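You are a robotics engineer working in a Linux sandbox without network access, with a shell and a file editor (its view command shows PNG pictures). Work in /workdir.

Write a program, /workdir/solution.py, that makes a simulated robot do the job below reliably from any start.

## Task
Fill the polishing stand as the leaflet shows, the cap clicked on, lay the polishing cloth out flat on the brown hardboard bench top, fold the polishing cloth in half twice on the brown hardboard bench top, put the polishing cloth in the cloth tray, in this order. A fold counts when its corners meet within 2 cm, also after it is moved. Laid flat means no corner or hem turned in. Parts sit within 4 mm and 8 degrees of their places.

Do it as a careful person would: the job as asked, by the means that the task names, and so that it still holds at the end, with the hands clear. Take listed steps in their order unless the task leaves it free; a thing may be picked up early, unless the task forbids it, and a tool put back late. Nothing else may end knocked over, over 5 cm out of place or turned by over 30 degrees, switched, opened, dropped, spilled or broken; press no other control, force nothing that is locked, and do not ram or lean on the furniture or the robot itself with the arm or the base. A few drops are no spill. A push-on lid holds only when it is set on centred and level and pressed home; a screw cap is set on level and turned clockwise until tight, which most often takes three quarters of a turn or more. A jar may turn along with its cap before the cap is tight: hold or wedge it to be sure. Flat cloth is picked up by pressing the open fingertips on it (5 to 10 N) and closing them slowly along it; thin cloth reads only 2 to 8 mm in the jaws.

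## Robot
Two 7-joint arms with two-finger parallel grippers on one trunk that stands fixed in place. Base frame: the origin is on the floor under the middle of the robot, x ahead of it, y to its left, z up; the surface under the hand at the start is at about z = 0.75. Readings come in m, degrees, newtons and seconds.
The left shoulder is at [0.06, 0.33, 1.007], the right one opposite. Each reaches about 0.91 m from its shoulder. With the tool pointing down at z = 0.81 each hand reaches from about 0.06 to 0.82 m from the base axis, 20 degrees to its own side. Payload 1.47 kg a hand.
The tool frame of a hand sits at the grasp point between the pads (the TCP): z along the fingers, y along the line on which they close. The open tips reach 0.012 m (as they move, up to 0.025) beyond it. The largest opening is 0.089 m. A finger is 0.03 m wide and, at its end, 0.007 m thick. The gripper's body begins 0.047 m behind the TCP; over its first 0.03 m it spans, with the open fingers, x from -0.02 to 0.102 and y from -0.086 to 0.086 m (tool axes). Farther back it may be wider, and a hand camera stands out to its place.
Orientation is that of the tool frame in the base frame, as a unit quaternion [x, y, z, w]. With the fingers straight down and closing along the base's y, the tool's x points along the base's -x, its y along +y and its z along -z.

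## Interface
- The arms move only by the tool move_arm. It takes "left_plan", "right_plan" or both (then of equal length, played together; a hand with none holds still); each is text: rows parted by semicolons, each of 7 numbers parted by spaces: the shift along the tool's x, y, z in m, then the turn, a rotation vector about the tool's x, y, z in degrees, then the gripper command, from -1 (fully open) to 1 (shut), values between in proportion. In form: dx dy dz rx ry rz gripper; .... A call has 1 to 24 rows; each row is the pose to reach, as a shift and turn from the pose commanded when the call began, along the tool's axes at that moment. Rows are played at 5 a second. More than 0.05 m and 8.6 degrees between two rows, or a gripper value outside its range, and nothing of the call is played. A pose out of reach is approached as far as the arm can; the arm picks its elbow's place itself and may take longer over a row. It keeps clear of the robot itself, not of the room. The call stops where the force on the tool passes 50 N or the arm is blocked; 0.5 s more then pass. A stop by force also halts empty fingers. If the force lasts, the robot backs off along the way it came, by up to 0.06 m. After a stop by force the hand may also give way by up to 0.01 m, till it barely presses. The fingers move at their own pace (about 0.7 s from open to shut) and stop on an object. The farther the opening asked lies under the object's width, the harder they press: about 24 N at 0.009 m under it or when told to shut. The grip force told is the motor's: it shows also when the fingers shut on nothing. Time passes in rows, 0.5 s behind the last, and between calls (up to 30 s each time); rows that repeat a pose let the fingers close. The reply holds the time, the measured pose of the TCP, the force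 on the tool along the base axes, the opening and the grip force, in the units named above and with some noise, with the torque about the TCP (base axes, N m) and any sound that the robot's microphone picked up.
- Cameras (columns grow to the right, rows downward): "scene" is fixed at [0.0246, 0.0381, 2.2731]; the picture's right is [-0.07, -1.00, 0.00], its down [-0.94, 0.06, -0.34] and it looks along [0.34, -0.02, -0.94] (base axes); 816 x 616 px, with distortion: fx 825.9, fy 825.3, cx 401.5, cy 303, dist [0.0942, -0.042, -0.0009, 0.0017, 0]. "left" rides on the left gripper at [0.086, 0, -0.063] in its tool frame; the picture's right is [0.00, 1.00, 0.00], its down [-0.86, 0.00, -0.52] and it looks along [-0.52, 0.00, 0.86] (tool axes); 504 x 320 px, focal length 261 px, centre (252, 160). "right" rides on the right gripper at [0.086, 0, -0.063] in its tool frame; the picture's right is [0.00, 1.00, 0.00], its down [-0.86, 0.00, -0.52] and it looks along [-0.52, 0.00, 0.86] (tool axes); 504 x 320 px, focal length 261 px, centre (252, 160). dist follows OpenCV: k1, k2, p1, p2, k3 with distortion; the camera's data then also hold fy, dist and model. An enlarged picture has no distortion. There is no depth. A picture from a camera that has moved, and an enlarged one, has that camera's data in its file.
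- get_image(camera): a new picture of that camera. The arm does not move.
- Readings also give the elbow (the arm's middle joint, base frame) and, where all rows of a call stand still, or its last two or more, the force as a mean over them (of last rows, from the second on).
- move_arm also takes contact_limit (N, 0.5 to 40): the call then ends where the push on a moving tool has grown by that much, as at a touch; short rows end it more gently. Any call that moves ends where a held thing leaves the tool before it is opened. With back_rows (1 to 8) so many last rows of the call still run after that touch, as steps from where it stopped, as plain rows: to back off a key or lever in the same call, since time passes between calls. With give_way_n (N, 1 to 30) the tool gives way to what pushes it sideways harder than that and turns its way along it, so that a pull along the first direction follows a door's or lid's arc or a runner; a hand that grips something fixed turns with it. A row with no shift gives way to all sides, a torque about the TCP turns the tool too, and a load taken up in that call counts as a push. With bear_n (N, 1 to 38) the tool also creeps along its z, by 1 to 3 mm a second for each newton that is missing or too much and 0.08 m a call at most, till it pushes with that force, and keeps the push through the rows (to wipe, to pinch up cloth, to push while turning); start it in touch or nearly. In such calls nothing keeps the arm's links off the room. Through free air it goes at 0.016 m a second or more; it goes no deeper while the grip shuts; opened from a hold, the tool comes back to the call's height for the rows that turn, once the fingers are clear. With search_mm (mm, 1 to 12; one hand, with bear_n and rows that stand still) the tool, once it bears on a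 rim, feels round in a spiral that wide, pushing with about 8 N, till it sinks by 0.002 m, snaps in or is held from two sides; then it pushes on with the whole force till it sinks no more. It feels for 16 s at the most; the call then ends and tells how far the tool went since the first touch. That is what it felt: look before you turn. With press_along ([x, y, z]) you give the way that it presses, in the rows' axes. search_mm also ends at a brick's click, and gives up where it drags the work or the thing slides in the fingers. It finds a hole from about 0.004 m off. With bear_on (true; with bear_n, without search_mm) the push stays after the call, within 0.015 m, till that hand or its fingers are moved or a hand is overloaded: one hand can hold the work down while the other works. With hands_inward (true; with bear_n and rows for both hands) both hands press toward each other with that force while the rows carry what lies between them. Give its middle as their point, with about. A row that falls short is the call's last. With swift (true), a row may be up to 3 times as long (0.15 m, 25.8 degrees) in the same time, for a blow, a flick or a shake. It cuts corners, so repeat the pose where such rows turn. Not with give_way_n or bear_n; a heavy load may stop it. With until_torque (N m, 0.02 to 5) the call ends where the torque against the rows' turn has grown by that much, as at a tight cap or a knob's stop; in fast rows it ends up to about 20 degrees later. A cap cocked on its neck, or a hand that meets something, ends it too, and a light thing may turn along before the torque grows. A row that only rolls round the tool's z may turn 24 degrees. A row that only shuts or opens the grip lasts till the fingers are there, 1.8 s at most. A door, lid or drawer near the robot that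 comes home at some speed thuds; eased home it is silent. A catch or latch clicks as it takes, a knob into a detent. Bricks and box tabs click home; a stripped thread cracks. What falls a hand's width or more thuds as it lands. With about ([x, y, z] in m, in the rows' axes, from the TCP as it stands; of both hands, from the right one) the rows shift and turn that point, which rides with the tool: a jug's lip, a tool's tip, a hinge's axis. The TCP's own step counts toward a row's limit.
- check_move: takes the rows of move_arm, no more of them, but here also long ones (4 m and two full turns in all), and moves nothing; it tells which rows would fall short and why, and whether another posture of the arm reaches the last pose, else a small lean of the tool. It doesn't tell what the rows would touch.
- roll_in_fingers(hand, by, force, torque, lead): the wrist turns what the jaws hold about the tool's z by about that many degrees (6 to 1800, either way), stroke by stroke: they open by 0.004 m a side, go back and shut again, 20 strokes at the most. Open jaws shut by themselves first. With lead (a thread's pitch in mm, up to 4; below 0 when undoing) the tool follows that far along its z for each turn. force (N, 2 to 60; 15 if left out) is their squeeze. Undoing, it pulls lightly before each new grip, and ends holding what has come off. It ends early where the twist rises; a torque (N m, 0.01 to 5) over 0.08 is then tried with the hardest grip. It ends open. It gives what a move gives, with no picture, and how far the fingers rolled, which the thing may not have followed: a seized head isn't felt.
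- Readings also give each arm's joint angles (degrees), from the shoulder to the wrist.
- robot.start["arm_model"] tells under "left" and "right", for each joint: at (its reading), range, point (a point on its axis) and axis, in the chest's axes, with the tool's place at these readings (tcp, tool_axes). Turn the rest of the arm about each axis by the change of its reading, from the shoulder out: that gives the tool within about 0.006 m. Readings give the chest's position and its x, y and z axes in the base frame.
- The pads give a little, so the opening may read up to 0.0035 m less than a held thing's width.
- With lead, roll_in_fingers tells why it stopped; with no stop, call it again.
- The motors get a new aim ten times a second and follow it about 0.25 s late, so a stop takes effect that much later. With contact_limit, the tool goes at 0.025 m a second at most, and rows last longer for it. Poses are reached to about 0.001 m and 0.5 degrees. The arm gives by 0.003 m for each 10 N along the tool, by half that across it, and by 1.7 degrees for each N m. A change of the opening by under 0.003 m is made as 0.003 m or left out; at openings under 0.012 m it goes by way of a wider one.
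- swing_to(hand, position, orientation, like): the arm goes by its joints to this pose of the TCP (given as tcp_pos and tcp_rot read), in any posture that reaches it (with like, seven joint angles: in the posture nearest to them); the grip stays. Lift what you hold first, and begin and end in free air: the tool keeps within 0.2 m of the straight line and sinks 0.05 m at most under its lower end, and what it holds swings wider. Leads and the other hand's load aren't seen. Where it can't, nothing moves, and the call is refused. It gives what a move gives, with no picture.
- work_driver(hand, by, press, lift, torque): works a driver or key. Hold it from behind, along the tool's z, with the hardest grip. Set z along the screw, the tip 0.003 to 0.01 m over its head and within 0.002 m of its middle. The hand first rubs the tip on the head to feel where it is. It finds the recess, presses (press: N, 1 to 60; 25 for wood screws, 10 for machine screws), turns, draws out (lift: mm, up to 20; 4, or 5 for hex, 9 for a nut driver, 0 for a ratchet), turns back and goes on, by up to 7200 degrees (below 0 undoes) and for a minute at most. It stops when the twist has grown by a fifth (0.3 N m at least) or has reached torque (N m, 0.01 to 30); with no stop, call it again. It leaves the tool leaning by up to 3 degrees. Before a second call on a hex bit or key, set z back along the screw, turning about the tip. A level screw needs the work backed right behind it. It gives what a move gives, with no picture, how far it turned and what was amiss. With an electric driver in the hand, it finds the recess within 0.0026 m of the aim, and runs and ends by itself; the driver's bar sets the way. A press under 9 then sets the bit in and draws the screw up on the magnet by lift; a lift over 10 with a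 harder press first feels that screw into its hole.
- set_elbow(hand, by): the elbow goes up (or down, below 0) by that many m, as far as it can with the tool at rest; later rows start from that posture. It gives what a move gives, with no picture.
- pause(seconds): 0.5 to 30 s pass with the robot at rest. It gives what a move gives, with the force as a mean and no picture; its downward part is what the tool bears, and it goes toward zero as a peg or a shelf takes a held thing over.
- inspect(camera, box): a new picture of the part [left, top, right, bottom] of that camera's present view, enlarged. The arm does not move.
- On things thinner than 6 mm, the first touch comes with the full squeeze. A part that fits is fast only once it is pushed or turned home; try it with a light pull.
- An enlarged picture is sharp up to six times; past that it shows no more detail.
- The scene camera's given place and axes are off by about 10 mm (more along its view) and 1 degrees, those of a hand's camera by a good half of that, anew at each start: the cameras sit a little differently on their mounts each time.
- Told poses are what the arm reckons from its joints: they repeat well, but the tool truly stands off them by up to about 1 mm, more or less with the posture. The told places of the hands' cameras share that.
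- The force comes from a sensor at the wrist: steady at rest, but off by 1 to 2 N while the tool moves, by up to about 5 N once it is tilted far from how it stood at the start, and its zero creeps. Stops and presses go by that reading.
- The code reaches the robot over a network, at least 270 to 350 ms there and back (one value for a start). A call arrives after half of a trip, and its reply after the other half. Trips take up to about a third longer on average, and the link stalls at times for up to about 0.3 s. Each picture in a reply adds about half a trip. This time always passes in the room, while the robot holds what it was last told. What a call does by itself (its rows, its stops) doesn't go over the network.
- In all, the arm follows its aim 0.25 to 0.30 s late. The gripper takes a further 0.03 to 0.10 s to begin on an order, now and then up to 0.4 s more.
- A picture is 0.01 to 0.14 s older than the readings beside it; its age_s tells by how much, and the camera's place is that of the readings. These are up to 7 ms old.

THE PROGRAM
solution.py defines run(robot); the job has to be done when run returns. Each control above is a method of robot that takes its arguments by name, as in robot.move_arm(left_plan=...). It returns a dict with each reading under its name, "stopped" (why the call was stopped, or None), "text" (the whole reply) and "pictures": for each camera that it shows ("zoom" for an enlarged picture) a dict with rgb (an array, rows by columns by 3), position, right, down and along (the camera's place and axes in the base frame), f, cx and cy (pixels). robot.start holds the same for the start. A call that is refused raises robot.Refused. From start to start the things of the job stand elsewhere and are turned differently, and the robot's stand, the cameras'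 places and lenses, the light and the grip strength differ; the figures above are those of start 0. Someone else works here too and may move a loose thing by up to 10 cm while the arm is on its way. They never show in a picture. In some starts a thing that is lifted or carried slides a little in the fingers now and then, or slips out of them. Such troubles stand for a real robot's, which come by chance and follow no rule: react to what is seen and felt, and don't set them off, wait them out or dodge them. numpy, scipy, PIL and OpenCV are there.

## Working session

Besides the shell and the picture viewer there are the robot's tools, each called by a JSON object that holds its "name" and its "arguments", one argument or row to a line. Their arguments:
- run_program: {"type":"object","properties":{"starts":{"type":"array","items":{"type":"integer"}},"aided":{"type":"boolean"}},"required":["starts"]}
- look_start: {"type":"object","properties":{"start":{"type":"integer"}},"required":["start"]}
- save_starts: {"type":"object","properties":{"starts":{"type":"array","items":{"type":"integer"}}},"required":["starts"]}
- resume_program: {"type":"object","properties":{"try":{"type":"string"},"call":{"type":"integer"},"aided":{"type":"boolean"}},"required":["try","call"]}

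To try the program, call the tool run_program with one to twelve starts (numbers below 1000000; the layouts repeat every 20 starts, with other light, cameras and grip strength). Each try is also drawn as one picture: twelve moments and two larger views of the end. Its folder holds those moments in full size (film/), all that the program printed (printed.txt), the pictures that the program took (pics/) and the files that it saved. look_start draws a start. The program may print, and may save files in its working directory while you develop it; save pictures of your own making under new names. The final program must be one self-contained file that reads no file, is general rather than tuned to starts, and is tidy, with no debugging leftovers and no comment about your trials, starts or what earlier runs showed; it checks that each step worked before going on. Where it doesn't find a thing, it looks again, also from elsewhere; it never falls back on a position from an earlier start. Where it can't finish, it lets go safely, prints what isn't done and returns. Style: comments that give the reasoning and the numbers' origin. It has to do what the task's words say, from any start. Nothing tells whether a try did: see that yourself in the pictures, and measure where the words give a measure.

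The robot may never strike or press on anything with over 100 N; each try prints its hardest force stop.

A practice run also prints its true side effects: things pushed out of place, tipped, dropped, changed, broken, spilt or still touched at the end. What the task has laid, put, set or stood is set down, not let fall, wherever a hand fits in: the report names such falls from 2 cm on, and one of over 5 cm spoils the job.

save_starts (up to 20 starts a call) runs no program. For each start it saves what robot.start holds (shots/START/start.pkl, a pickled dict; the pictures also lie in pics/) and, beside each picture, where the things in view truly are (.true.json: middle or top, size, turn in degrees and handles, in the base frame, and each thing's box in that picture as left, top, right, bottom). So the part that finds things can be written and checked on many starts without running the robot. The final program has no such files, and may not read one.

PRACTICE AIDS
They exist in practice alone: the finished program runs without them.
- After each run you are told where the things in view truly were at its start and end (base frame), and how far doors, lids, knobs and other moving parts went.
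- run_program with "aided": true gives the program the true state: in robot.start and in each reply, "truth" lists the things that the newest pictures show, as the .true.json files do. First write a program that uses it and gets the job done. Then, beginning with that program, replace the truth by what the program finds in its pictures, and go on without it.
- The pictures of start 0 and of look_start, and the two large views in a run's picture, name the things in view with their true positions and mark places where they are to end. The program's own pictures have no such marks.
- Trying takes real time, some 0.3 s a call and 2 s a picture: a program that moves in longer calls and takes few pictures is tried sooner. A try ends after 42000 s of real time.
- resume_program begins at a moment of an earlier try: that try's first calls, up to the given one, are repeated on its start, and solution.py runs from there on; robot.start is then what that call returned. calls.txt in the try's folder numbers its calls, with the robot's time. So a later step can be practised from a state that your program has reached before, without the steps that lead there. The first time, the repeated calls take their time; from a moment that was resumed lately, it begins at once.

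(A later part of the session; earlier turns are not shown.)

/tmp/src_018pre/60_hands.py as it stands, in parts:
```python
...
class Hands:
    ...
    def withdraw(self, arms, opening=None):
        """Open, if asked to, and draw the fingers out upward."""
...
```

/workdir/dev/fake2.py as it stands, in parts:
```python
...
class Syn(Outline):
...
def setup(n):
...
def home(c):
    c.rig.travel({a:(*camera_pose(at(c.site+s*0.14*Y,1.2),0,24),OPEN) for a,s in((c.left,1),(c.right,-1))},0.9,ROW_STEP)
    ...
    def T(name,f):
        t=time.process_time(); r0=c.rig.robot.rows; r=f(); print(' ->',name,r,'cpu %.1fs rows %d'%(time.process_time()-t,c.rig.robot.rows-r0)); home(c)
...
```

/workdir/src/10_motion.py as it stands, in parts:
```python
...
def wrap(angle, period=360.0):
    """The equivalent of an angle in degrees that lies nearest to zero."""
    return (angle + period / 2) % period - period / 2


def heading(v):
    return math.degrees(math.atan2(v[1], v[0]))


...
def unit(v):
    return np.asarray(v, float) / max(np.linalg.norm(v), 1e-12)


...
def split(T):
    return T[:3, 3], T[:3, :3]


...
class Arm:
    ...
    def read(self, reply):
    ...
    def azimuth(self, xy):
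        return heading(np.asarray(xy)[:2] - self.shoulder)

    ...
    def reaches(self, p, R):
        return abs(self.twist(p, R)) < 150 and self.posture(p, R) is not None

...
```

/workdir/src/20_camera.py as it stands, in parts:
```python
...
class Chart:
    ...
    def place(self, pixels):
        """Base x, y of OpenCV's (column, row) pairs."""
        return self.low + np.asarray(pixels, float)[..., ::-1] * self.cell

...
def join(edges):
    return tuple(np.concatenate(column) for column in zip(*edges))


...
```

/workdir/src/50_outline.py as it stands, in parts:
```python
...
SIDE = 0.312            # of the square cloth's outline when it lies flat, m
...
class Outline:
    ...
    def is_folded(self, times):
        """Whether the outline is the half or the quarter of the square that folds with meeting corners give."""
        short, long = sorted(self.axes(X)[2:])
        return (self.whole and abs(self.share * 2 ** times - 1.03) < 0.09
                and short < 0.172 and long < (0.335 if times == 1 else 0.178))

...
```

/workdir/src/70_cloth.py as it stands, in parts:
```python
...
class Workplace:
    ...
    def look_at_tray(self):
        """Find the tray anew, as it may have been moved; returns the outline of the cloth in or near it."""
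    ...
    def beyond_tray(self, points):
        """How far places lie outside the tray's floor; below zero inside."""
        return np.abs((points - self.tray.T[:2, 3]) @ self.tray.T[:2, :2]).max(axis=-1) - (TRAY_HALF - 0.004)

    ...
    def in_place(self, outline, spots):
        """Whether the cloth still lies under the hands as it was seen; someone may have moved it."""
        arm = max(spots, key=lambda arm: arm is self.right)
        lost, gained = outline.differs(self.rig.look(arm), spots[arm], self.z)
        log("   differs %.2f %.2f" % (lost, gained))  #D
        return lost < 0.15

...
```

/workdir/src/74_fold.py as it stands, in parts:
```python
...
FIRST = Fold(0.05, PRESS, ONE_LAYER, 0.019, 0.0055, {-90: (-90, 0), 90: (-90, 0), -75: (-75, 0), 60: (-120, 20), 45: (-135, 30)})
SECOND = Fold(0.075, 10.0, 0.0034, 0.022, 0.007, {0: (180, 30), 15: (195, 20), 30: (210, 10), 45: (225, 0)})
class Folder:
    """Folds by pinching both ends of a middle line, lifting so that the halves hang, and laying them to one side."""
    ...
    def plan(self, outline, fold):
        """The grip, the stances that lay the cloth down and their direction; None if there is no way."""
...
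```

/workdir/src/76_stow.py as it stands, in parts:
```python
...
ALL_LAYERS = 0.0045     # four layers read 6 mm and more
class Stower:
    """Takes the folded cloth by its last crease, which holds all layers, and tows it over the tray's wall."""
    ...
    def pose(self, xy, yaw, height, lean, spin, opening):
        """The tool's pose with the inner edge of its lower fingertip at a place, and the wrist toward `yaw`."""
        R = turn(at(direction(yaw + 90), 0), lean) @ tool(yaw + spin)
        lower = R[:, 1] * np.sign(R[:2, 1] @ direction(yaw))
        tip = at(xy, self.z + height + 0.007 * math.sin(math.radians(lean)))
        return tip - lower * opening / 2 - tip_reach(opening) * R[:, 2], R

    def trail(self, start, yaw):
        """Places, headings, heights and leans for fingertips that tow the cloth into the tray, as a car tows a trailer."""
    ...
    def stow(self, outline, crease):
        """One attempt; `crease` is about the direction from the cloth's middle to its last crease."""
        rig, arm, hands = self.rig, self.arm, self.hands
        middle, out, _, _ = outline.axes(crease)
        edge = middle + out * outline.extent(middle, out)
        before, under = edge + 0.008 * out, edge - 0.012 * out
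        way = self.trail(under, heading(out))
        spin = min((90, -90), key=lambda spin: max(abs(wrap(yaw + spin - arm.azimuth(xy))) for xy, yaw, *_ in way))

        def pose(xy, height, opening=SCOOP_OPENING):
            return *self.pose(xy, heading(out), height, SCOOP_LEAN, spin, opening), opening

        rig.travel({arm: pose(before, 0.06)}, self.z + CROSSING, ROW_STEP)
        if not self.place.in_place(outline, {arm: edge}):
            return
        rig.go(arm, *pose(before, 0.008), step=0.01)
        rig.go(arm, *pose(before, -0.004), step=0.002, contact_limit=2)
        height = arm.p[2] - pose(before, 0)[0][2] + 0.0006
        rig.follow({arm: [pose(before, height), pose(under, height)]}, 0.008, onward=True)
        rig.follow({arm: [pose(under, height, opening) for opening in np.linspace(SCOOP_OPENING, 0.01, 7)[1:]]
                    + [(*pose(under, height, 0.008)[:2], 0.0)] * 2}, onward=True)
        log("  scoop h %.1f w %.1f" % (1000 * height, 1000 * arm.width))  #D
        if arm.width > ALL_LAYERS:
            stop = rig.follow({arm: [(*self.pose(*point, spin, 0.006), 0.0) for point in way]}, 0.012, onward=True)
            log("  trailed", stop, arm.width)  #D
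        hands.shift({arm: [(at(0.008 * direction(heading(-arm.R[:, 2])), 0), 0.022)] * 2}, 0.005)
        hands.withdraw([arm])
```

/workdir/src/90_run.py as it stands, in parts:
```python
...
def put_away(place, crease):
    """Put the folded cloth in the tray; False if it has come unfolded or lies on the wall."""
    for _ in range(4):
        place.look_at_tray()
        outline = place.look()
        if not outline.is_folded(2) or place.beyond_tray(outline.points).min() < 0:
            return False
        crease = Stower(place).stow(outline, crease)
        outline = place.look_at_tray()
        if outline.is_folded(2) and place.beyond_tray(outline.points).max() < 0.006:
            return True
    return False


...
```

```bash
cd /workdir && cat dev/debug.py dev/build.py exp/lib3.py exp/lib4.py exp/a1.py dev/fake.py dev/fake2.py dev/last.sh dev/tops.sh
```

```text
import pickle, os, time
np.set_printoptions(precision=4, suppress=True, linewidth=200)
def dump(name, obj):
    pickle.dump(obj, open(name + '.pkl', 'wb'))
def truth(reply, name):
    return [t for t in reply.get('truth', []) if t['name'] == name]
def show(arm, tag=''):
    print(tag, arm.name, 'p', arm.p, 'yaw %.1f' % heading(arm.R[:, 0]), 'z', arm.R[:, 2], 'w %.4f' % arm.width, 'F', arm.force, 'q', arm.joints)
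class Timed:
    def __init__(s, robot): s.r=robot; s.start=robot.start; s.Refused=robot.Refused; s.log=[]; s.clock=0
    def __getattr__(s, n):
        f=getattr(s.r,n)
        def g(**k):
            t=time.time(); r=f(**k); c=r.get('clock',s.clock)
            s.log.append((n,round(time.time()-t,1),round(c-s.clock,1))); s.clock=c
            return r
        return g
_log = open('log.txt', 'w')
def log(*a):
    print(*a, file=_log); _log.flush()
def show(arm, tag=''):
    log(tag, arm.name, 'p', arm.p, 'yaw %.1f' % heading(arm.R[:, 0]), 'w %.4f' % arm.width, 'F', arm.force, 'q', arm.joints.round().astype(int))
def resume_start(robot):
    """a resumed program's start lacks the arm model"""
    if 'arm_model' not in robot.start:
        robot.start['arm_model'] = pickle.load(open('/workdir/shots/0/start.pkl', 'rb'))['arm_model']
        if 'left_tcp_pos' not in robot.start:
            robot.start.update(robot.pause(seconds=0.5))
def cloth_truth(robot, tag, camera='scene'):
    r = robot.get_image(camera=camera); c = truth(r, 'polishing cloth')
    if c: log(tag, 'own', c[0]['own_corners'], 'open', c[0]['lies_open'], 'top', c[0]['top_z'], {k:v for k,v in c[0].items() if k not in ('own_corners','lies_open','top_z','name','corners')})
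    return (c[0] if c else None), r

REC=[]
def record(robot):
    """keep every picture with the truth beside it; log stops"""
    look, play = Rig.look, Rig.play
    class Tap:
        def __init__(s): s.start=robot.start; s.Refused=robot.Refused; s.n=0; s.last=None
        def __getattr__(s, name):
            f=getattr(robot,name)
            def g(**k):
                try: r=f(**k)
                except robot.Refused as e:
                    log('   REFUSED',name,e); raise
                s.n+=1; s.last=r
                if r.get('stopped') and 'contact_limit' not in k and 'search_mm' not in k: log('   STOP call',s.n,r['stopped'][:110])
                if 'heard' in r.get('text',''): log('   HEARD call',s.n,r.get('heard'),[l for l in r['text'].split('\n') if 'heard' in l])
                return r
            return g
    tap=Tap()
    def look2(rig, arm):
        v=look(rig,arm); r=tap.last
        REC.append(dict(n=tap.n,arm=arm.name,pic=r['pictures'][arm.name],w=arm.width,truth=r.get('truth',[]),mount=arm.mount.copy(),bench=arm.bench))
        return v
    Rig.look=look2
    return tap

START_NO={(0.444, 0.3534): 0, (0.4466, 0.2643): 1, (0.3981, 0.3147): 2, (0.4156, 0.4625): 3, (0.2696, 0.6718): 4, (0.382, 0.2616): 5, (0.3504, 0.4794): 6, (0.4366, 0.459): 7, (0.3668, 0.4252): 8, (0.4635, 0.4424): 9, (0.4086, 0.2178): 10, (0.3868, 0.2539): 11, (0.4096, 0.4556): 12, (0.3576, 0.2939): 13, (0.3585, 0.293): 14, (0.4745, 0.3374): 15, (0.4254, 0.4139): 16, (0.4508, 0.2736): 17, (0.4539, 0.4523): 18, (0.3817, 0.262): 19}
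KNOWN={9: ([0.0035, -0.0018, 0.0229, -0.0064, 0.0025, -0.0015], [0.0024, 0.0001, 0.0194, -0.0029, 0.0046, 0.0081], [0.5843, 0.4941, 0.7499]), 8: ([0.0027, -0.0024, 0.0037, 0.0023, -0.0011, -0.0001], [0.0043, 0.0018, 0.005, -0.0115, 0.0068, 0.0024], [0.635, 0.5453, 0.7493]), 7: ([-0.0069, 0.0035, -0.004, -0.0045, -0.0096, 0.0035], [-0.0011, -0.0082, -0.0055, 0.008, -0.0088, 0.0033], [0.5349, 0.5437, 0.7496]), 1: ([0.0038, -0.0044, 0.0007, -0.0043, 0.0072, 0.0057], [0.0012, -0.0053, 0.0081, 0.0004, 0.0001, -0.0174], [0.5834, 0.3451, 0.7503]), 0: ([0.0001, 0.004, -0.0035, -0.0121, 0.0007, -0.0014], [-0.0038, 0.0015, 0.0036, 0.0011, -0.0076, 0.0024], [0.5847, 0.3448, 0.7503]), 5: ([-0.0018, -0.0022, 0.0058, 0.0114, 0.0087, 0.0011], [-0.0042, 0.0005, 0.0047, 0.002, 0.0036, 0.0105], [0.5856, 0.3452, 0.7506]), 2: ([0.0001, -0.0001, 0.0092, 0.0046, -0.0127, -0.0071], [0.0027, 0.0049, 0.0024, -0.0055, -0.0057, 0.003], [0.5341, 0.3951, 0.7504]), 11: ([0.0013, -0.001, 0.0083, 0.0016, -0.0007, -0.0066], [0.0041, -0.0022, -0.0041, -0.0076, -0.0023, 0.0016], [0.634, 0.3455, 0.7501]), 4: ([-0.0006, 0.0042, 0.0036, 0.0008, 0.0077, 0.0074], [-0.0035, -0.0016, -0.002, -0.001, -0.0031, 0.0107], [0.6362, 0.394, 0.7498]), 10: ([-0.0005, 0.0011, 0.0034, 0.0008, -0.006, -0.0057], [-0.0009, 0.0022, 0.0077, 0.0023, 0.0063, 0.0046], [0.6351, 0.3458, 0.7503]), 6: ([0.0034, -0.003, -0.0003, 0.0078, 0.011, -0.0148], [-0.0006, -0.0074, 0.0115, -0.0095, -0.0021, -0.0025], [0.6358, 0.5457, 0.7504]), 12: ([0.0015, 0.0035, 0.0174, -0.0057, 0.0011, 0.0021], [-0.0002, -0.001, -0.0016, -0.0039, 0.0112, -0.0158], [0.5848, 0.4443, 0.7506])}
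def start_no(robot):
    p=np.array(robot.start['left_tcp_pos'][:2]); return min(START_NO.items(),key=lambda e:np.linalg.norm(p-e[0]))[1]
"""build.py [exp/file.py ...]: join the sources (and an experiment) into solution.py; lines ending in #D are for experiments only"""
import sys,glob,re
parts=[open(f).read().strip('\n') for f in sorted(glob.glob('/workdir/src/*.py'))]
if len(sys.argv)>1:
    parts.append(open('/workdir/dev/debug.py').read())
    parts+= [open(f).read() for f in sys.argv[1:]]
else:
    parts=['\n'.join(l for l in p.split('\n') if not l.rstrip().endswith('#D')) for p in parts]
open('/workdir/solution.py','w').write('\n\n\n'.join(parts).rstrip('\n')+'\n')
compile(open('/workdir/solution.py').read(),'solution.py','exec')
def clear_parts(rig,kit):
    """experiment only: move the parts near the cloth to the far left"""
    L=rig.left; z=kit.z; s=kit.stand.T[:2,3]; b=s+[0.065,-0.335]
    P=sorted([t for t in kit.loose if t.T[1,3]-b[1]<0.27],key=lambda t:-t.shape.height)
    for t in P:
        try: grasp,opening=kit.best_grasp(t)
        except Trouble: continue
        T=t.T@grasp; p,R=T[:3,3],T[:3,:3]
        free=[b+[x,y] for y in np.arange(0.58,0.3,-0.02) for x in np.arange(-0.1,-0.31,-0.02)]
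        free=[q for q in free if min(np.linalg.norm(q-o.T[:2,3]) for o in kit.loose)>0.075 and np.linalg.norm(kit.stand.cloud[:,:2]-q,axis=1).min()>0.06 and np.linalg.norm(q-L.shoulder)>0.27]
        q=free[0] if free else b+[0.15,0.6]
        rig.travel({L:(p+0.06*UP,R,opening)},z+0.15,0.048); rig.go(L,p,step=0.012); rig.set_grip(L,0)
        d=at(q-t.T[:2,3],0); R2=R if L.reaches(p+d,R) else tool(0)
        rig.travel({L:(p+d+0.04*UP,R2,None)},z+0.17,0.048); rig.go(L,p+d+0.002*UP,step=0.01); rig.set_grip(L,t.shape.width+0.012)
        rig.go(L,at(L.p,z+0.16),step=0.03); t.T=frame(d)@t.T
    log('cleared',len(P),rig.reply['clock'])
class Watch:
    n=0; tag='heap'; C=None; open=0
def true_cloth():
    c=[t for q in REC[-2:] for t in q['truth'] if t['name']=='polishing cloth']
    return c[0] if c else None
_look=Workplace.look
def watched_look(s,*a):
    o=_look(s,*a); REC[-1]['tag']=Watch.tag; REC[-1]['site']=s.site; REC[-1]['z']=s.z; Watch.n+=1; c=true_cloth()
    ch=Chart(o.middle-0.23,o.middle+0.23,0.001); v=o.views[-1]; pts=ch.points(s.z+0.002)
    im=v.sample(v.rgb,pts)[...,::-1].copy()
    cv2.polylines(im,[ch.pixel(o.points).round().astype(np.int32)],True,(255,0,0),1)
    for k in o.corners: cv2.circle(im,tuple(ch.pixel(k.xy).astype(int).tolist()),7,(0,0,255),2 if k.flaw<1.6 else 1)
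    F=lambda a:' '.join('%.0f'%(1000*x) for x in a)
    log('LOOK',Watch.tag,'t=%.0f n=%d'%(s.rig.reply['clock'],s.rig.robot.n),'area %.3f'%(o.area/SIDE**2),'sides',F(o.sides),'diag',F(o.diagonals),'wav',F([o.waviness]),'whole',o.whole,'flat',o.is_flat(0.007),'flaws',*['%.1f'%k.flaw for k in o.corners if k.flaw<3])
    if c:
        C=np.array(c['own_corners']); Watch.C=C; D=lambda i,j:np.linalg.norm(C[i]-C[j]); Watch.open=c['lies_open']
        for q in C: cv2.circle(im,tuple(ch.pixel(q).astype(int).tolist()),4,(0,160,0),-1)
        log('  TRUE open',c['lies_open'],'top %.0f'%(1000*c['top_z']-750),'sides',F([D(i,(i+1)%4) for i in range(4)]),'diag',F([D(0,2),D(1,3)]),'at',((C-at(o.middle,0.75))*1000).round().astype(int).tolist())
    cv2.imwrite('top_%02d_%s.png'%(Watch.n,Watch.tag),im[::-1,::-1]); dump('rec',REC)
    return o
Workplace.look=watched_look
def tagged(cls,name):
    f=getattr(cls,name)
    def g(s,*a,**k):
        Watch.tag=name; return f(s,*a,**k)
    setattr(cls,name,g)
for _c,_n in((Spreader,'spread'),(Spreader,'gather'),(Spreader,'pull'),(Spreader,'comb'),(Workplace,'recentre'),(Folder,'fold'),(Stower,'stow')): tagged(_c,_n)
SHOTS=[]
def snap(rig,arm,tag):
    im=rig.robot.inspect(camera=arm.name,box=[152,160,352,315])['pictures']['zoom']['rgb']
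    cv2.imwrite('z_%02d_%02d_%s.png'%(Watch.n,len(SHOTS),tag),cv2.resize(np.ascontiguousarray(im[...,::-1]),(360,279),interpolation=cv2.INTER_AREA)); SHOTS.append(tag)
def cloth_only(rig):
    rig.swing(rig.right,np.array([0.35,-0.35,1.10]),tool(0,0))
    bench=Bench(); kit=Kit(rig,bench); kit.begin(); clear_parts(rig,kit)
    c=Workplace(rig,bench,kit.stand,np.concatenate([kit.stand.cloud,moved(kit.stand.T@frame(at(RING,0.02)),BOTTLE.cloud),bench.leaflet]))
    c.begin(); return c
def resumed(robot,key):
    """experiment only: the cloth's worker as it was in an earlier try"""
    resume_start(robot)
    if 'chest position' not in robot.start: robot.start['chest position']=[0,0,1.007]
    s=pickle.load(open('/workdir/dev/state/%s.pkl'%key,'rb')); robot=record(robot); rig=Rig(robot)
    for a in rig.arms: a.mount=s['mount'][a.name]; a.bench=s['col'][a.name]; a.grip=a.width
    bench=Bench(); vars(bench).update(s['bench']); stand=Thing(STAND,s['stand'])
    c=Workplace(rig,bench,stand,np.concatenate([stand.cloud,moved(stand.T@frame(at(RING,0.02)),BOTTLE.cloud),bench.leaflet]))
    global find_fixture
    keep=find_fixture; find_fixture=lambda *a:(s['tray'],1.0); c.find_tray([]); find_fixture=keep; c.site=s['site']
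    return c
def zoom(rig,arm,point,tag,size=0.05):
    """enlarged picture round a place, and the true corners"""
    place=arm.p+arm.R@CAMERA_PLACE; q=(np.asarray(point)-place)@(arm.R@CAMERA_AXES); u,v=261*q[:2]/q[2]+[252,160]; h=max(30,261*size/q[2])
    u,v=np.clip(u,h,503-h),np.clip(v,min(h,159),319-min(h,159))
    r=rig.robot.inspect(camera=arm.name,box=[int(u-h),max(0,int(v-0.75*h)),int(u+h),min(319,int(v+0.75*h))])
    cv2.imwrite('z_%02d_%s.png'%(len(SHOTS),tag),cv2.resize(np.ascontiguousarray(r['pictures']['zoom']['rgb'][...,::-1]),(440,330),interpolation=cv2.INTER_AREA)); SHOTS.append(tag)
    t=truth(r,'polishing cloth')
    if t: log('   T',tag,((np.array(t[0]['own_corners'])-[0,0,0.75])*1000).round().astype(int).tolist(),'top',t[0]['top_z'])
def corners_now(rig,tag,arm=None):
    r=rig.robot.inspect(camera='scene',box=[250,100,560,400]) if arm is None else rig.robot.get_image(camera=arm.name)
    t=truth(r,'polishing cloth')
    if t: log('   T',tag,((np.array(t[0]['own_corners'])-[0,0,0.75])*1000).round().astype(int).tolist(),'top',t[0]['top_z'])
    return np.array(t[0]['own_corners']) if t else None
def run(robot):
    import traceback
    robot=record(robot); rig=Rig(robot)
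    try:
        rig.swing(rig.right,np.array([0.35,-0.35,1.10]),tool(0,0))
        kit=Kit(rig); kit.fill()
        rig.go(rig.left,rig.left.p+[-0.05,0,0.1])
    except Exception:
        log(traceback.format_exc())
    log('end',rig.reply['clock'],time.process_time())
    dump('rec',REC)
"""a kinematic stand-in for the robot that replays the nearest recorded picture: catches plain errors"""
import sys,pickle,os,numpy as np
from scipy.spatial.transform import Rotation as Ro
d=sys.argv[1]; os.chdir('/tmp')
rec=pickle.load(open('/workdir/'+d+'/rec.pkl','rb'))
class Fake:
    class Refused(Exception): pass
    def __init__(s):
        s.start=pickle.load(open('/workdir/shots/%d/start.pkl'%(int(d.split('start')[1])%20),'rb')); s.s=dict(s.start); s.s.update(stopped=None,text=''); s.z={}
    def move_arm(s,**k):
        for a in('left','right'):
            if a+'_plan' in k:
                rows=np.array([[float(x) for x in r.split()] for r in k[a+'_plan'].split(';')]); prev=np.zeros(7)
                for r in rows:
                    assert np.linalg.norm(r[:3]-prev[:3])<=0.05 and np.degrees((Ro.from_rotvec(np.radians(r[3:6]))*Ro.from_rotvec(np.radians(prev[3:6])).inv()).magnitude())<=8.6 and abs(r[6])<=1,(r,prev); prev=r
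                R=Ro.from_quat(s.s[a+'_tcp_rot']); s.s[a+'_tcp_pos']=s.s[a+'_tcp_pos']+R.apply(r[:3]); s.s[a+'_tcp_rot']=(R*Ro.from_rotvec(np.radians(r[3:6]))).as_quat()
                w=(1-r[6])/2*0.089; s.s[a+'_width']=w if w>0.001 else s.s[a+'_width']-0.02 if s.s[a+'_width']>0.041 else max(0.003,s.s[a+'_width'])
        return dict(s.s)
    def swing_to(s,hand,position,orientation,like): s.s[hand+'_tcp_pos']=np.array(position); s.s[hand+'_tcp_rot']=orientation; return dict(s.s)
    def inspect(s,camera,box): return dict(pictures=dict(zoom=dict(rgb=np.zeros((30,40,3),np.uint8))),text='')
    def pause(s,seconds): return dict(s.s)
    def get_image(s,camera):
        R=Ro.from_quat(s.s[camera+'_tcp_rot']); c=s.s[camera+'_tcp_pos']+R.apply([0.086,0,-0.063]); al=R.apply([-0.52,0,0.86])
        q=min([q for q in rec if q['arm']==camera],key=lambda q:np.linalg.norm(c+0.15*al-q['pic']['position']-0.15*np.array(q['pic']['along']))+0.5*np.linalg.norm(c-q['pic']['position']))
        if len(sys.argv)>3: s.k=getattr(s,'k',0)+1; Q=[x for x in rec if x['arm']=='right'][6:]; q=Q[min(len(Q)-1,s.k//int(sys.argv[3]))] if s.k>1 else q
        return dict(pictures={camera:q['pic']},truth=q['truth'],clock=0,text='')
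g={}; exec(compile(open('/workdir/solution.py').read(),'solution.py','exec'),g); g['run'](Fake()); print(open('log.txt').read()[-int(sys.argv[2]):])
"""kinematic dry run with a synthetic cloth outline: checks planning for every layout"""
import sys,os,pickle,time
exec(open('/workdir/dev/load.py').read())
log=print
from scipy.spatial.transform import Rotation as Ro
class Fake:
    class Refused(Exception): pass
    def __init__(s,n):
        s.start=pickle.load(open('/workdir/shots/%d/start.pkl'%n,'rb')); s.s=dict(s.start); s.s.update(stopped=None,text=''); s.rows=0
    def move_arm(s,**k):
        for a in('left','right'):
            if a+'_plan' in k:
                rows=np.array([[float(x) for x in r.split()] for r in k[a+'_plan'].split(';')]); prev=np.zeros(7)
                for r in rows:
                    assert np.linalg.norm(r[:3]-prev[:3])<=0.05 and np.degrees((Ro.from_rotvec(np.radians(r[3:6]))*Ro.from_rotvec(np.radians(prev[3:6])).inv()).magnitude())<=8.6 and abs(r[6])<=1,(r,prev); prev=r
                R=Ro.from_quat(s.s[a+'_tcp_rot']); s.s[a+'_tcp_pos']=s.s[a+'_tcp_pos']+R.apply(r[:3]); s.s[a+'_tcp_rot']=(R*Ro.from_rotvec(np.radians(r[3:6]))).as_quat()
                s.s[a+'_width']=max(0.005,(1-r[6])/2*0.089)
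        s.rows+=len(rows)+4
        return dict(s.s)
class Syn(Outline):
    def __init__(o,c,hx,hy,yaw):
        ch=Chart(c-0.4,c+0.4,0.001); P=c+rectangle([0,0],hx,hy,0)[:,:2]@turn(UP,yaw)[:2,:2].T
        class V:
            clear=1.0
            def mask(v,k): return 0.0
            def sample(v,im,pts):
                m=cv2.fillConvexPoly(np.zeros(ch.shape,np.float32),(ch.pixel(P)*16).round().astype(np.int32),1,shift=4)
                v.k=getattr(v,'k',0)+1
                return np.ones(ch.shape,np.float32) if v.k==1 else 1-m
        Outline.__init__(o,[V()],ch,0.75)
def setup(n):
    b,t,_=pickle.load(open('/workdir/dev/layouts.pkl','rb'))[n]; b=np.array(b[:2])
    rig=Rig(Fake(n)); bench=Bench(); P=bench.chart.points(0)
    bench.top=((np.abs(P[...,0]-b[0])<0.37)&(np.abs(P[...,1]-b[1])<0.64)).astype(np.uint8); bench.inland=cv2.distanceTransform(np.pad(bench.top,1),cv2.DIST_L2,5)[1:-1,1:-1]*0.002
    stand=Thing(STAND,frame(at(b+[-0.065,0.335],0.75)))
    leaf=np.array([at(b+[0.03+h/2,y],0.75+h) for y in np.linspace(0.07,0.52,45) for h in np.arange(0,0.27,0.01)])
    bench.leaflet=leaf; c=Workplace(rig,bench,stand,np.concatenate([stand.cloud,moved(stand.T@frame(at(RING,0.02)),BOTTLE.cloud),leaf]))
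    global find_fixture
    find_fixture=lambda *a:(frame(at(t['centre'],0.75),turn(UP,t['yaw'])),1.0)
    c.find_tray([]); c.choose_site(); c.in_place=lambda *a:True
    return c
def home(c):
    c.rig.travel({a:(*camera_pose(at(c.site+s*0.14*Y,1.2),0,24),OPEN) for a,s in((c.left,1),(c.right,-1))},0.9,ROW_STEP)
if __name__=='__main__':
  for n in map(int,sys.argv[1:]):
    print('=====',n); c=setup(n); home(c); o=Syn(c.site,0.156,0.156,3); sp=Spreader(c); fo=Folder(c); st=Stower(c)
    def T(name,f):
        t=time.process_time(); r0=c.rig.robot.rows; r=f(); print(' ->',name,r,'cpu %.1fs rows %d'%(time.process_time()-t,c.rig.robot.rows-r0)); home(c)
    for spoil in (-1,1):
        sp.spoiled=[c.site+[spoil*0.156,y] for y in(-0.156,0.156)]; T('spread',lambda:sp.spread(o))
    T('gather',lambda:sp.gather(o))
    for by in (0,90,-90): T('comb%d'%by,lambda:sp.comb(o,by,0.02))
    T('pull',lambda:sp.pull(o))
    o=Syn(np.array([c.edge+0.035+SIDE/2,c.site[1]]),0.156,0.156,2)
    T('fold1',lambda:fo.fold(o,FIRST))
    T('fold2',lambda:fo.fold(Syn(c.site,0.156,0.078,2),SECOND))
    T('stow',lambda:st.stow(Syn(c.site,0.078,0.078,2),-X))
#!/bin/bash
# last.sh [cols] [dir]: log and pictures of the newest try
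d=${2:-$(ls -d /workdir/runs/* | tail -1)}; echo $d; cut -c1-220 $d/log.txt | grep -v "^\['stopped\|^tray \["
python3 - $d ${1:-4} <<'Q'
import sys,glob,cv2,numpy as np
sys.path.insert(0,'/workdir/dev'); from mont import mont
F=sorted(glob.glob(sys.argv[1]+'/z_*.png'))+sorted(glob.glob(sys.argv[1]+'/top_*.png'))
I=[cv2.imread(f) for f in F]; I=[cv2.resize(i,(int(i.shape[1]*270/i.shape[0]),270),interpolation=cv2.INTER_AREA) for i in I]
if F: mont(I,'/tmp/m.png',int(sys.argv[2]),1.0,[f.split('/')[-1][:-4] for f in F])
Q
#!/bin/bash
# tops.sh run cols scale starts... : one row of top views for each start
r=$1; c=$2; sc=$3; shift 3
python3 - "$r" "$c" "$sc" "$@" <<'P'
import sys,glob,cv2,numpy as np
r,c,sc=sys.argv[1],int(sys.argv[2]),float(sys.argv[3]); rows=[]; w=int(461*sc)
for s in sys.argv[4:]:
    F=sorted(glob.glob('/workdir/runs/%s_start%s/top_*.png'%(r,s)))
    for k in range(0,max(1,len(F)),c):
        row=np.zeros((w,w*c,3),np.uint8)
        for i,f in enumerate(F[k:k+c]):
            im=cv2.resize(cv2.imread(f),(w,w),interpolation=cv2.INTER_AREA)
            cv2.putText(im,s+':'+f.split('top_')[1][:-4],(2,12),0,0.42,(255,255,255),1); row[:,i*w:(i+1)*w]=im
        rows.append(row)
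cv2.imwrite('/tmp/m.png',np.vstack(rows))
P
```

```bash
cd /workdir && python3 - <<'P'
import re
def sub(f,a,b,n=1):
    s=open(f).read(); assert s.count(a)>=1,(f,a); open(f,'w').write(s.replace(a,b) if n==0 else s.replace(a,b,n))
sub('src/76_stow.py','''        """One attempt; `crease` is about the direction from the cloth's middle to its last crease."""''',
'''        """One attempt; False if it has left the cloth where it was.

        `crease` is about the direction from the cloth's middle to its last crease.
        """''')
sub('src/76_stow.py','''        if not self.place.in_place(outline, {arm: edge}):
            return
''','''        if not self.place.in_place(outline, {arm: edge}):
            return False
''')
sub('src/76_stow.py','''        if arm.width > ALL_LAYERS:
            stop''','''        held = arm.width > ALL_LAYERS
        if held:
            stop''')
sub('src/76_stow.py','''        hands.withdraw([arm])
''','''        hands.withdraw([arm])
        return held
''')
sub('src/90_run.py','''        if not outline.is_folded(2) or place.beyond_tray(outline.points).min() < 0:
            return False
        crease = Stower(place).stow(outline, crease)
        outline = place.look_at_tray()
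        if outline.is_folded(2) and place.beyond_tray(outline.points).max() < 0.006:
            return True
    return False
''','''        if not outline.is_folded(2):
            break
        if Stower(place).stow(outline, crease):
            outline = place.look_at_tray()
            return outline.is_folded(2) and place.beyond_tray(outline.points).max() < 0.006
    return False
''')
P
cat dev/load.py; cat > /tmp/d3.py <<'P'
import sys
exec(open('/workdir/dev/fake2.py').read().split("if __name__")[0])
L=[]; log=lambda *a:L.append(' '.join(str(x) for x in a))
VAR={0:({45:(-135,0)},{45:(225,0)}),1:(dict(FIRST.lays),dict(SECOND.lays)),2:({0:(180,0)},{0:(180,0)})}
for n in map(int,sys.argv[1:]):
  try: c=setup(n)
  except Exception as e: print(n,'setup',e); continue
  for v in VAR:
    FIRST.lays,SECOND.lays=VAR[v]; home(c); fo=Folder(c); st=Stower(c); out=[]
    o=Syn(np.array([c.edge+0.035+SIDE/2,c.site[1]]),0.156,0.156,2)
    p=fo.plan(o,FIRST)
    if not p: print(n,v,'no fold1'); continue
    out.append('f1 %.0f>%.0f'%(p[0].angle,p[1][-1].angle))
    yaw=heading(p[2])+90 if v<2 else 0
    p=fo.plan(Syn(c.site,0.156,0.078,yaw),SECOND)
    if not p: print(n,v,out,'no fold2'); continue
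    out.append('f2 %.0f>%.0f'%(p[0].angle,p[1][-1].angle))
    cr=p[2] if v<2 else unit(c.tray.T[:2,3]-c.site)
    o=Syn(c.site,0.078,0.078,heading(cr)); edge=c.site+cr*0.078
    way=st.trail(edge-0.012*cr,heading(cr)); arm=c.right
    spin=min((90,-90),key=lambda spin:max(abs(wrap(yaw+spin-arm.azimuth(xy))) for xy,yaw,*_ in way))
    P=[st.pose(edge+0.008*cr,heading(cr),0,25,spin,0.05)]+[st.pose(*w,spin,0.006) for w in way]
    room=[c.hands.room(p,R,0.05 if k==0 else 0.022 if k==len(P)-1 else 0.006) for k,(p,R) in enumerate(P)]
    out.append('stow reach %d/%d room first %.0f min %.0f at %d last %.0f'%(sum(arm.reaches(p,R) for p,R in P),len(P),1000*room[0],1000*min(room),np.argmin(room),1000*room[-1]))
    tr=c.tray.T; out.append('endyaw off %.0f'%wrap(way[-1][1]-heading(tr[:,0]),90))
    print(n,v,*out)
P
python3 dev/build.py exp/lib1.py 2>/dev/null; python3 dev/build.py; nproc; for n in 0 1 2 3 4 5 6 7 8 9 10 11 12 13 15 16 18 19; do echo $n; done | xargs -P 8 -n 1 python3 /tmp/d3.py | sort -n
```

```text
import glob,pickle,time,sys,os
sys.path.insert(0,'/workdir/dev')
from mont import mont
for f in sorted(glob.glob('/workdir/src/*.py')): exec(compile(open(f).read(),f,'exec'))
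np.set_printoptions(precision=4,suppress=True,linewidth=200)
def things(rec):
    T={}
    for q in rec:
        for t in q['truth']: T[(t['name'],tuple(t.get('centre',t.get('top'))))]=t
    return list(T.values())
2
0 0 ['f1 92>45'] no fold2
0 1 f1 92>90 f2 0>0 stow reach 23/27 room first 30 min 19 at 26 last 19 endyaw off -10
0 2 f1 2>0 f2 0>0 stow reach 27/27 room first 30 min 19 at 26 last 19 endyaw off -13
1 0 ['f1 92>45'] no fold2
1 1 f1 92>90 f2 0>0 stow reach 22/27 room first 30 min 20 at 26 last 20 endyaw off 0
1 2 f1 2>0 f2 0>0 stow reach 27/27 room first 56 min 20 at 26 last 20 endyaw off -1
2 0 ['f1 92>45'] no fold2
2 1 f1 92>90 f2 0>0 stow reach 22/27 room first 30 min 19 at 26 last 19 endyaw off 11
2 2 f1 2>0 f2 0>0 stow reach 27/27 room first 55 min 19 at 26 last 19 endyaw off 10
3 0 ['f1 92>45'] no fold2
3 1 f1 92>90 f2 0>0 stow reach 22/27 room first 30 min 19 at 26 last 19 endyaw off 7
3 2 f1 2>0 f2 0>0 stow reach 27/27 room first 48 min 19 at 26 last 19 endyaw off 7
4 0 ['f1 2>45'] no fold2
4 1 f1 -88>-75 f2 15>15 stow reach 27/27 room first 30 min 19 at 26 last 19 endyaw off 12
4 2 f1 2>0 f2 0>0 stow reach 27/27 room first 45 min 19 at 26 last 19 endyaw off 11
5 0 ['f1 92>45'] no fold2
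5 1 f1 92>90 f2 0>0 stow reach 22/27 room first 30 min 20 at 26 last 20 endyaw off -5
5 2 f1 2>0 f2 0>0 stow reach 27/27 room first 38 min 20 at 26 last 20 endyaw off -6
6 0 ['f1 2>45'] no fold2
6 1 ['f1 2>45'] no fold2
6 2 f1 2>0 f2 0>0 stow reach 27/27 room first 41 min 20 at 26 last 20 endyaw off 4
7 0 ['f1 2>45'] no fold2
7 1 f1 92>90 f2 0>0 stow reach 22/27 room first 30 min 20 at 26 last 20 endyaw off -5
7 2 f1 2>0 f2 0>0 stow reach 27/27 room first 30 min 19 at 26 last 19 endyaw off -8
8 0 ['f1 2>45'] no fold2
8 1 ['f1 2>45'] no fold2
8 2 f1 2>0 f2 0>0 stow reach 27/27 room first 32 min 20 at 26 last 20 endyaw off -3
9 0 ['f1 2>45'] no fold2
9 1 f1 92>90 f2 0>0 stow reach 22/27 room first 30 min 20 at 26 last 20 endyaw off -2
9 2 f1 2>0 f2 0>0 stow reach 27/27 room first 16 min 16 at 0 last 20 endyaw off -2
10 0 ['f1 92>45'] no fold2
10 1 f1 92>90 f2 0>0 stow reach 23/27 room first 30 min 19 at 26 last 19 endyaw off 9
10 2 f1 2>0 f2 0>0 stow reach 27/27 room first 72 min 19 at 26 last 19 endyaw off 8
11 0 ['f1 2>45'] no fold2
11 1 f1 92>90 f2 0>0 stow reach 23/27 room first 30 min 20 at 26 last 20 endyaw off -0
11 2 f1 2>0 f2 0>0 stow reach 27/27 room first 66 min 20 at 26 last 20 endyaw off -2
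12 0 ['f1 2>45'] no fold2
12 1 f1 92>90 f2 0>0 stow reach 22/27 room first 30 min 20 at 26 last 20 endyaw off 3
12 2 f1 2>0 f2 0>0 stow reach 27/27 room first 62 min 20 at 26 last 20 endyaw off 3
13 0 ['f1 92>45'] no fold2
13 1 f1 92>90 f2 0>0 stow reach 22/27 room first 30 min 20 at 26 last 20 endyaw off -5
13 2 f1 2>0 f2 0>0 stow reach 27/27 room first 56 min 19 at 26 last 19 endyaw off -8
15 0 ['f1 92>45'] no fold2
15 1 f1 92>90 f2 0>0 stow reach 21/27 room first 30 min 20 at 26 last 20 endyaw off -1
15 2 f1 2>0 f2 0>0 stow reach 27/27 room first 64 min 20 at 26 last 20 endyaw off -1
16 0 ['f1 2>45'] no fold2
16 1 f1 92>90 f2 0>0 stow reach 21/27 room first 30 min 20 at 26 last 20 endyaw off -4
16 2 f1 2>0 f2 0>0 stow reach 27/27 room first 43 min 20 at 26 last 20 endyaw off -5
18 0 ['f1 2>45'] no fold2
18 1 f1 -88>-75 f2 15>15 stow reach 27/27 room first 30 min 20 at 26 last 20 endyaw off 2
18 2 f1 2>0 f2 0>0 stow reach 27/27 room first 60 min 20 at 26 last 20 endyaw off 1
19 0 ['f1 92>45'] no fold2
19 1 f1 92>90 f2 0>0 stow reach 22/27 room first 30 min 20 at 26 last 20 endyaw off -2
19 2 f1 2>0 f2 0>0 stow reach 27/27 room first 30 min 20 at 26 last 20 endyaw off -3
```

```bash
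cd /workdir && sed -i "s/^    tr=c.tray.T;/    out.append('spin %d twist %.0f q %s fails %s'%(spin,max(abs(arm.twist(p,R)) for p,R in P),np.abs([q for q in (arm.posture(p,R) for p,R in P) if q is not None]).max(axis=0).round(),[(k,arm.posture(p,R) is None) for k,(p,R) in enumerate(P) if not arm.reaches(p,R)])); print(arm.limits.tolist()) if v==2 else 0\n    tr=c.tray.T;/" /tmp/d3.py && for n in 0 7 15 16; do echo $n; done | xargs -P 2 -n 1 python3 /tmp/d3.py | sort -n | cut -c1-330
```

```text
0 0 ['f1 92>45'] no fold2
0 1 f1 92>90 f2 0>0 stow reach 23/27 room first 30 min 19 at 26 last 19 spin 90 twist 133 q [ 40.  39.   0. 157.  54.  72. 167.] fails [(0, True), (1, True), (2, True), (3, True)] endyaw off -10
0 2 f1 2>0 f2 0>0 stow reach 27/27 room first 30 min 19 at 26 last 19 spin 90 twist 49 q [ 23.  39.   0. 137.  41.  69.  55.] fails [] endyaw off -13
[[-175.0, 175.0], [-116.0, 118.0], [-175.0, 175.0], [-3.0, 181.0], [-175.0, 175.0], [-95.0, 178.0], [-175.0, 175.0]]
[[-175.0, 175.0], [-116.0, 118.0], [-175.0, 175.0], [-3.0, 181.0], [-175.0, 175.0], [-95.0, 178.0], [-175.0, 175.0]]
[[-175.0, 175.0], [-116.0, 118.0], [-175.0, 175.0], [-3.0, 181.0], [-175.0, 175.0], [-95.0, 178.0], [-175.0, 175.0]]
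[[-175.0, 175.0], [-116.0, 118.0], [-175.0, 175.0], [-3.0, 181.0], [-175.0, 175.0], [-95.0, 178.0], [-175.0, 175.0]]
7 0 ['f1 2>45'] no fold2
7 1 f1 92>90 f2 0>0 stow reach 22/27 room first 30 min 20 at 26 last 20 spin 90 twist 150 q [ 63.  21.   0. 150.  46.  42. 168.] fails [(0, True), (1, True), (2, True), (3, True), (4, True)] endyaw off -5
7 2 f1 2>0 f2 0>0 stow reach 27/27 room first 30 min 19 at 26 last 19 spin 90 twist 62 q [ 50.  31.   0. 152.  46.  39.  25.] fails [] endyaw off -8
15 0 ['f1 92>45'] no fold2
15 1 f1 92>90 f2 0>0 stow reach 21/27 room first 30 min 20 at 26 last 20 spin 90 twist 140 q [ 45.  24.   0. 153.  48.  57. 160.] fails [(0, True), (1, True), (2, True), (3, True), (4, True), (5, True)] endyaw off -1
15 2 f1 2>0 f2 0>0 stow reach 27/27 room first 64 min 20 at 26 last 20 spin 90 twist 21 q [ 30.  24.   0. 127.  44.  57.  39.] fails [] endyaw off -1
16 0 ['f1 2>45'] no fold2
16 1 f1 92>90 f2 0>0 stow reach 21/27 room first 30 min 20 at 26 last 20 spin 90 twist 149 q [ 62.  18.   0. 151.  46.  33. 169.] fails [(0, True), (1, True), (2, True), (3, True), (4, True), (5, True)] endyaw off -4
16 2 f1 2>0 f2 0>0 stow reach 27/27 room first 43 min 20 at 26 last 20 spin 90 twist 65 q [ 50.  28.   0. 152.  48.  31.  29.] fails [] endyaw off -5
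```

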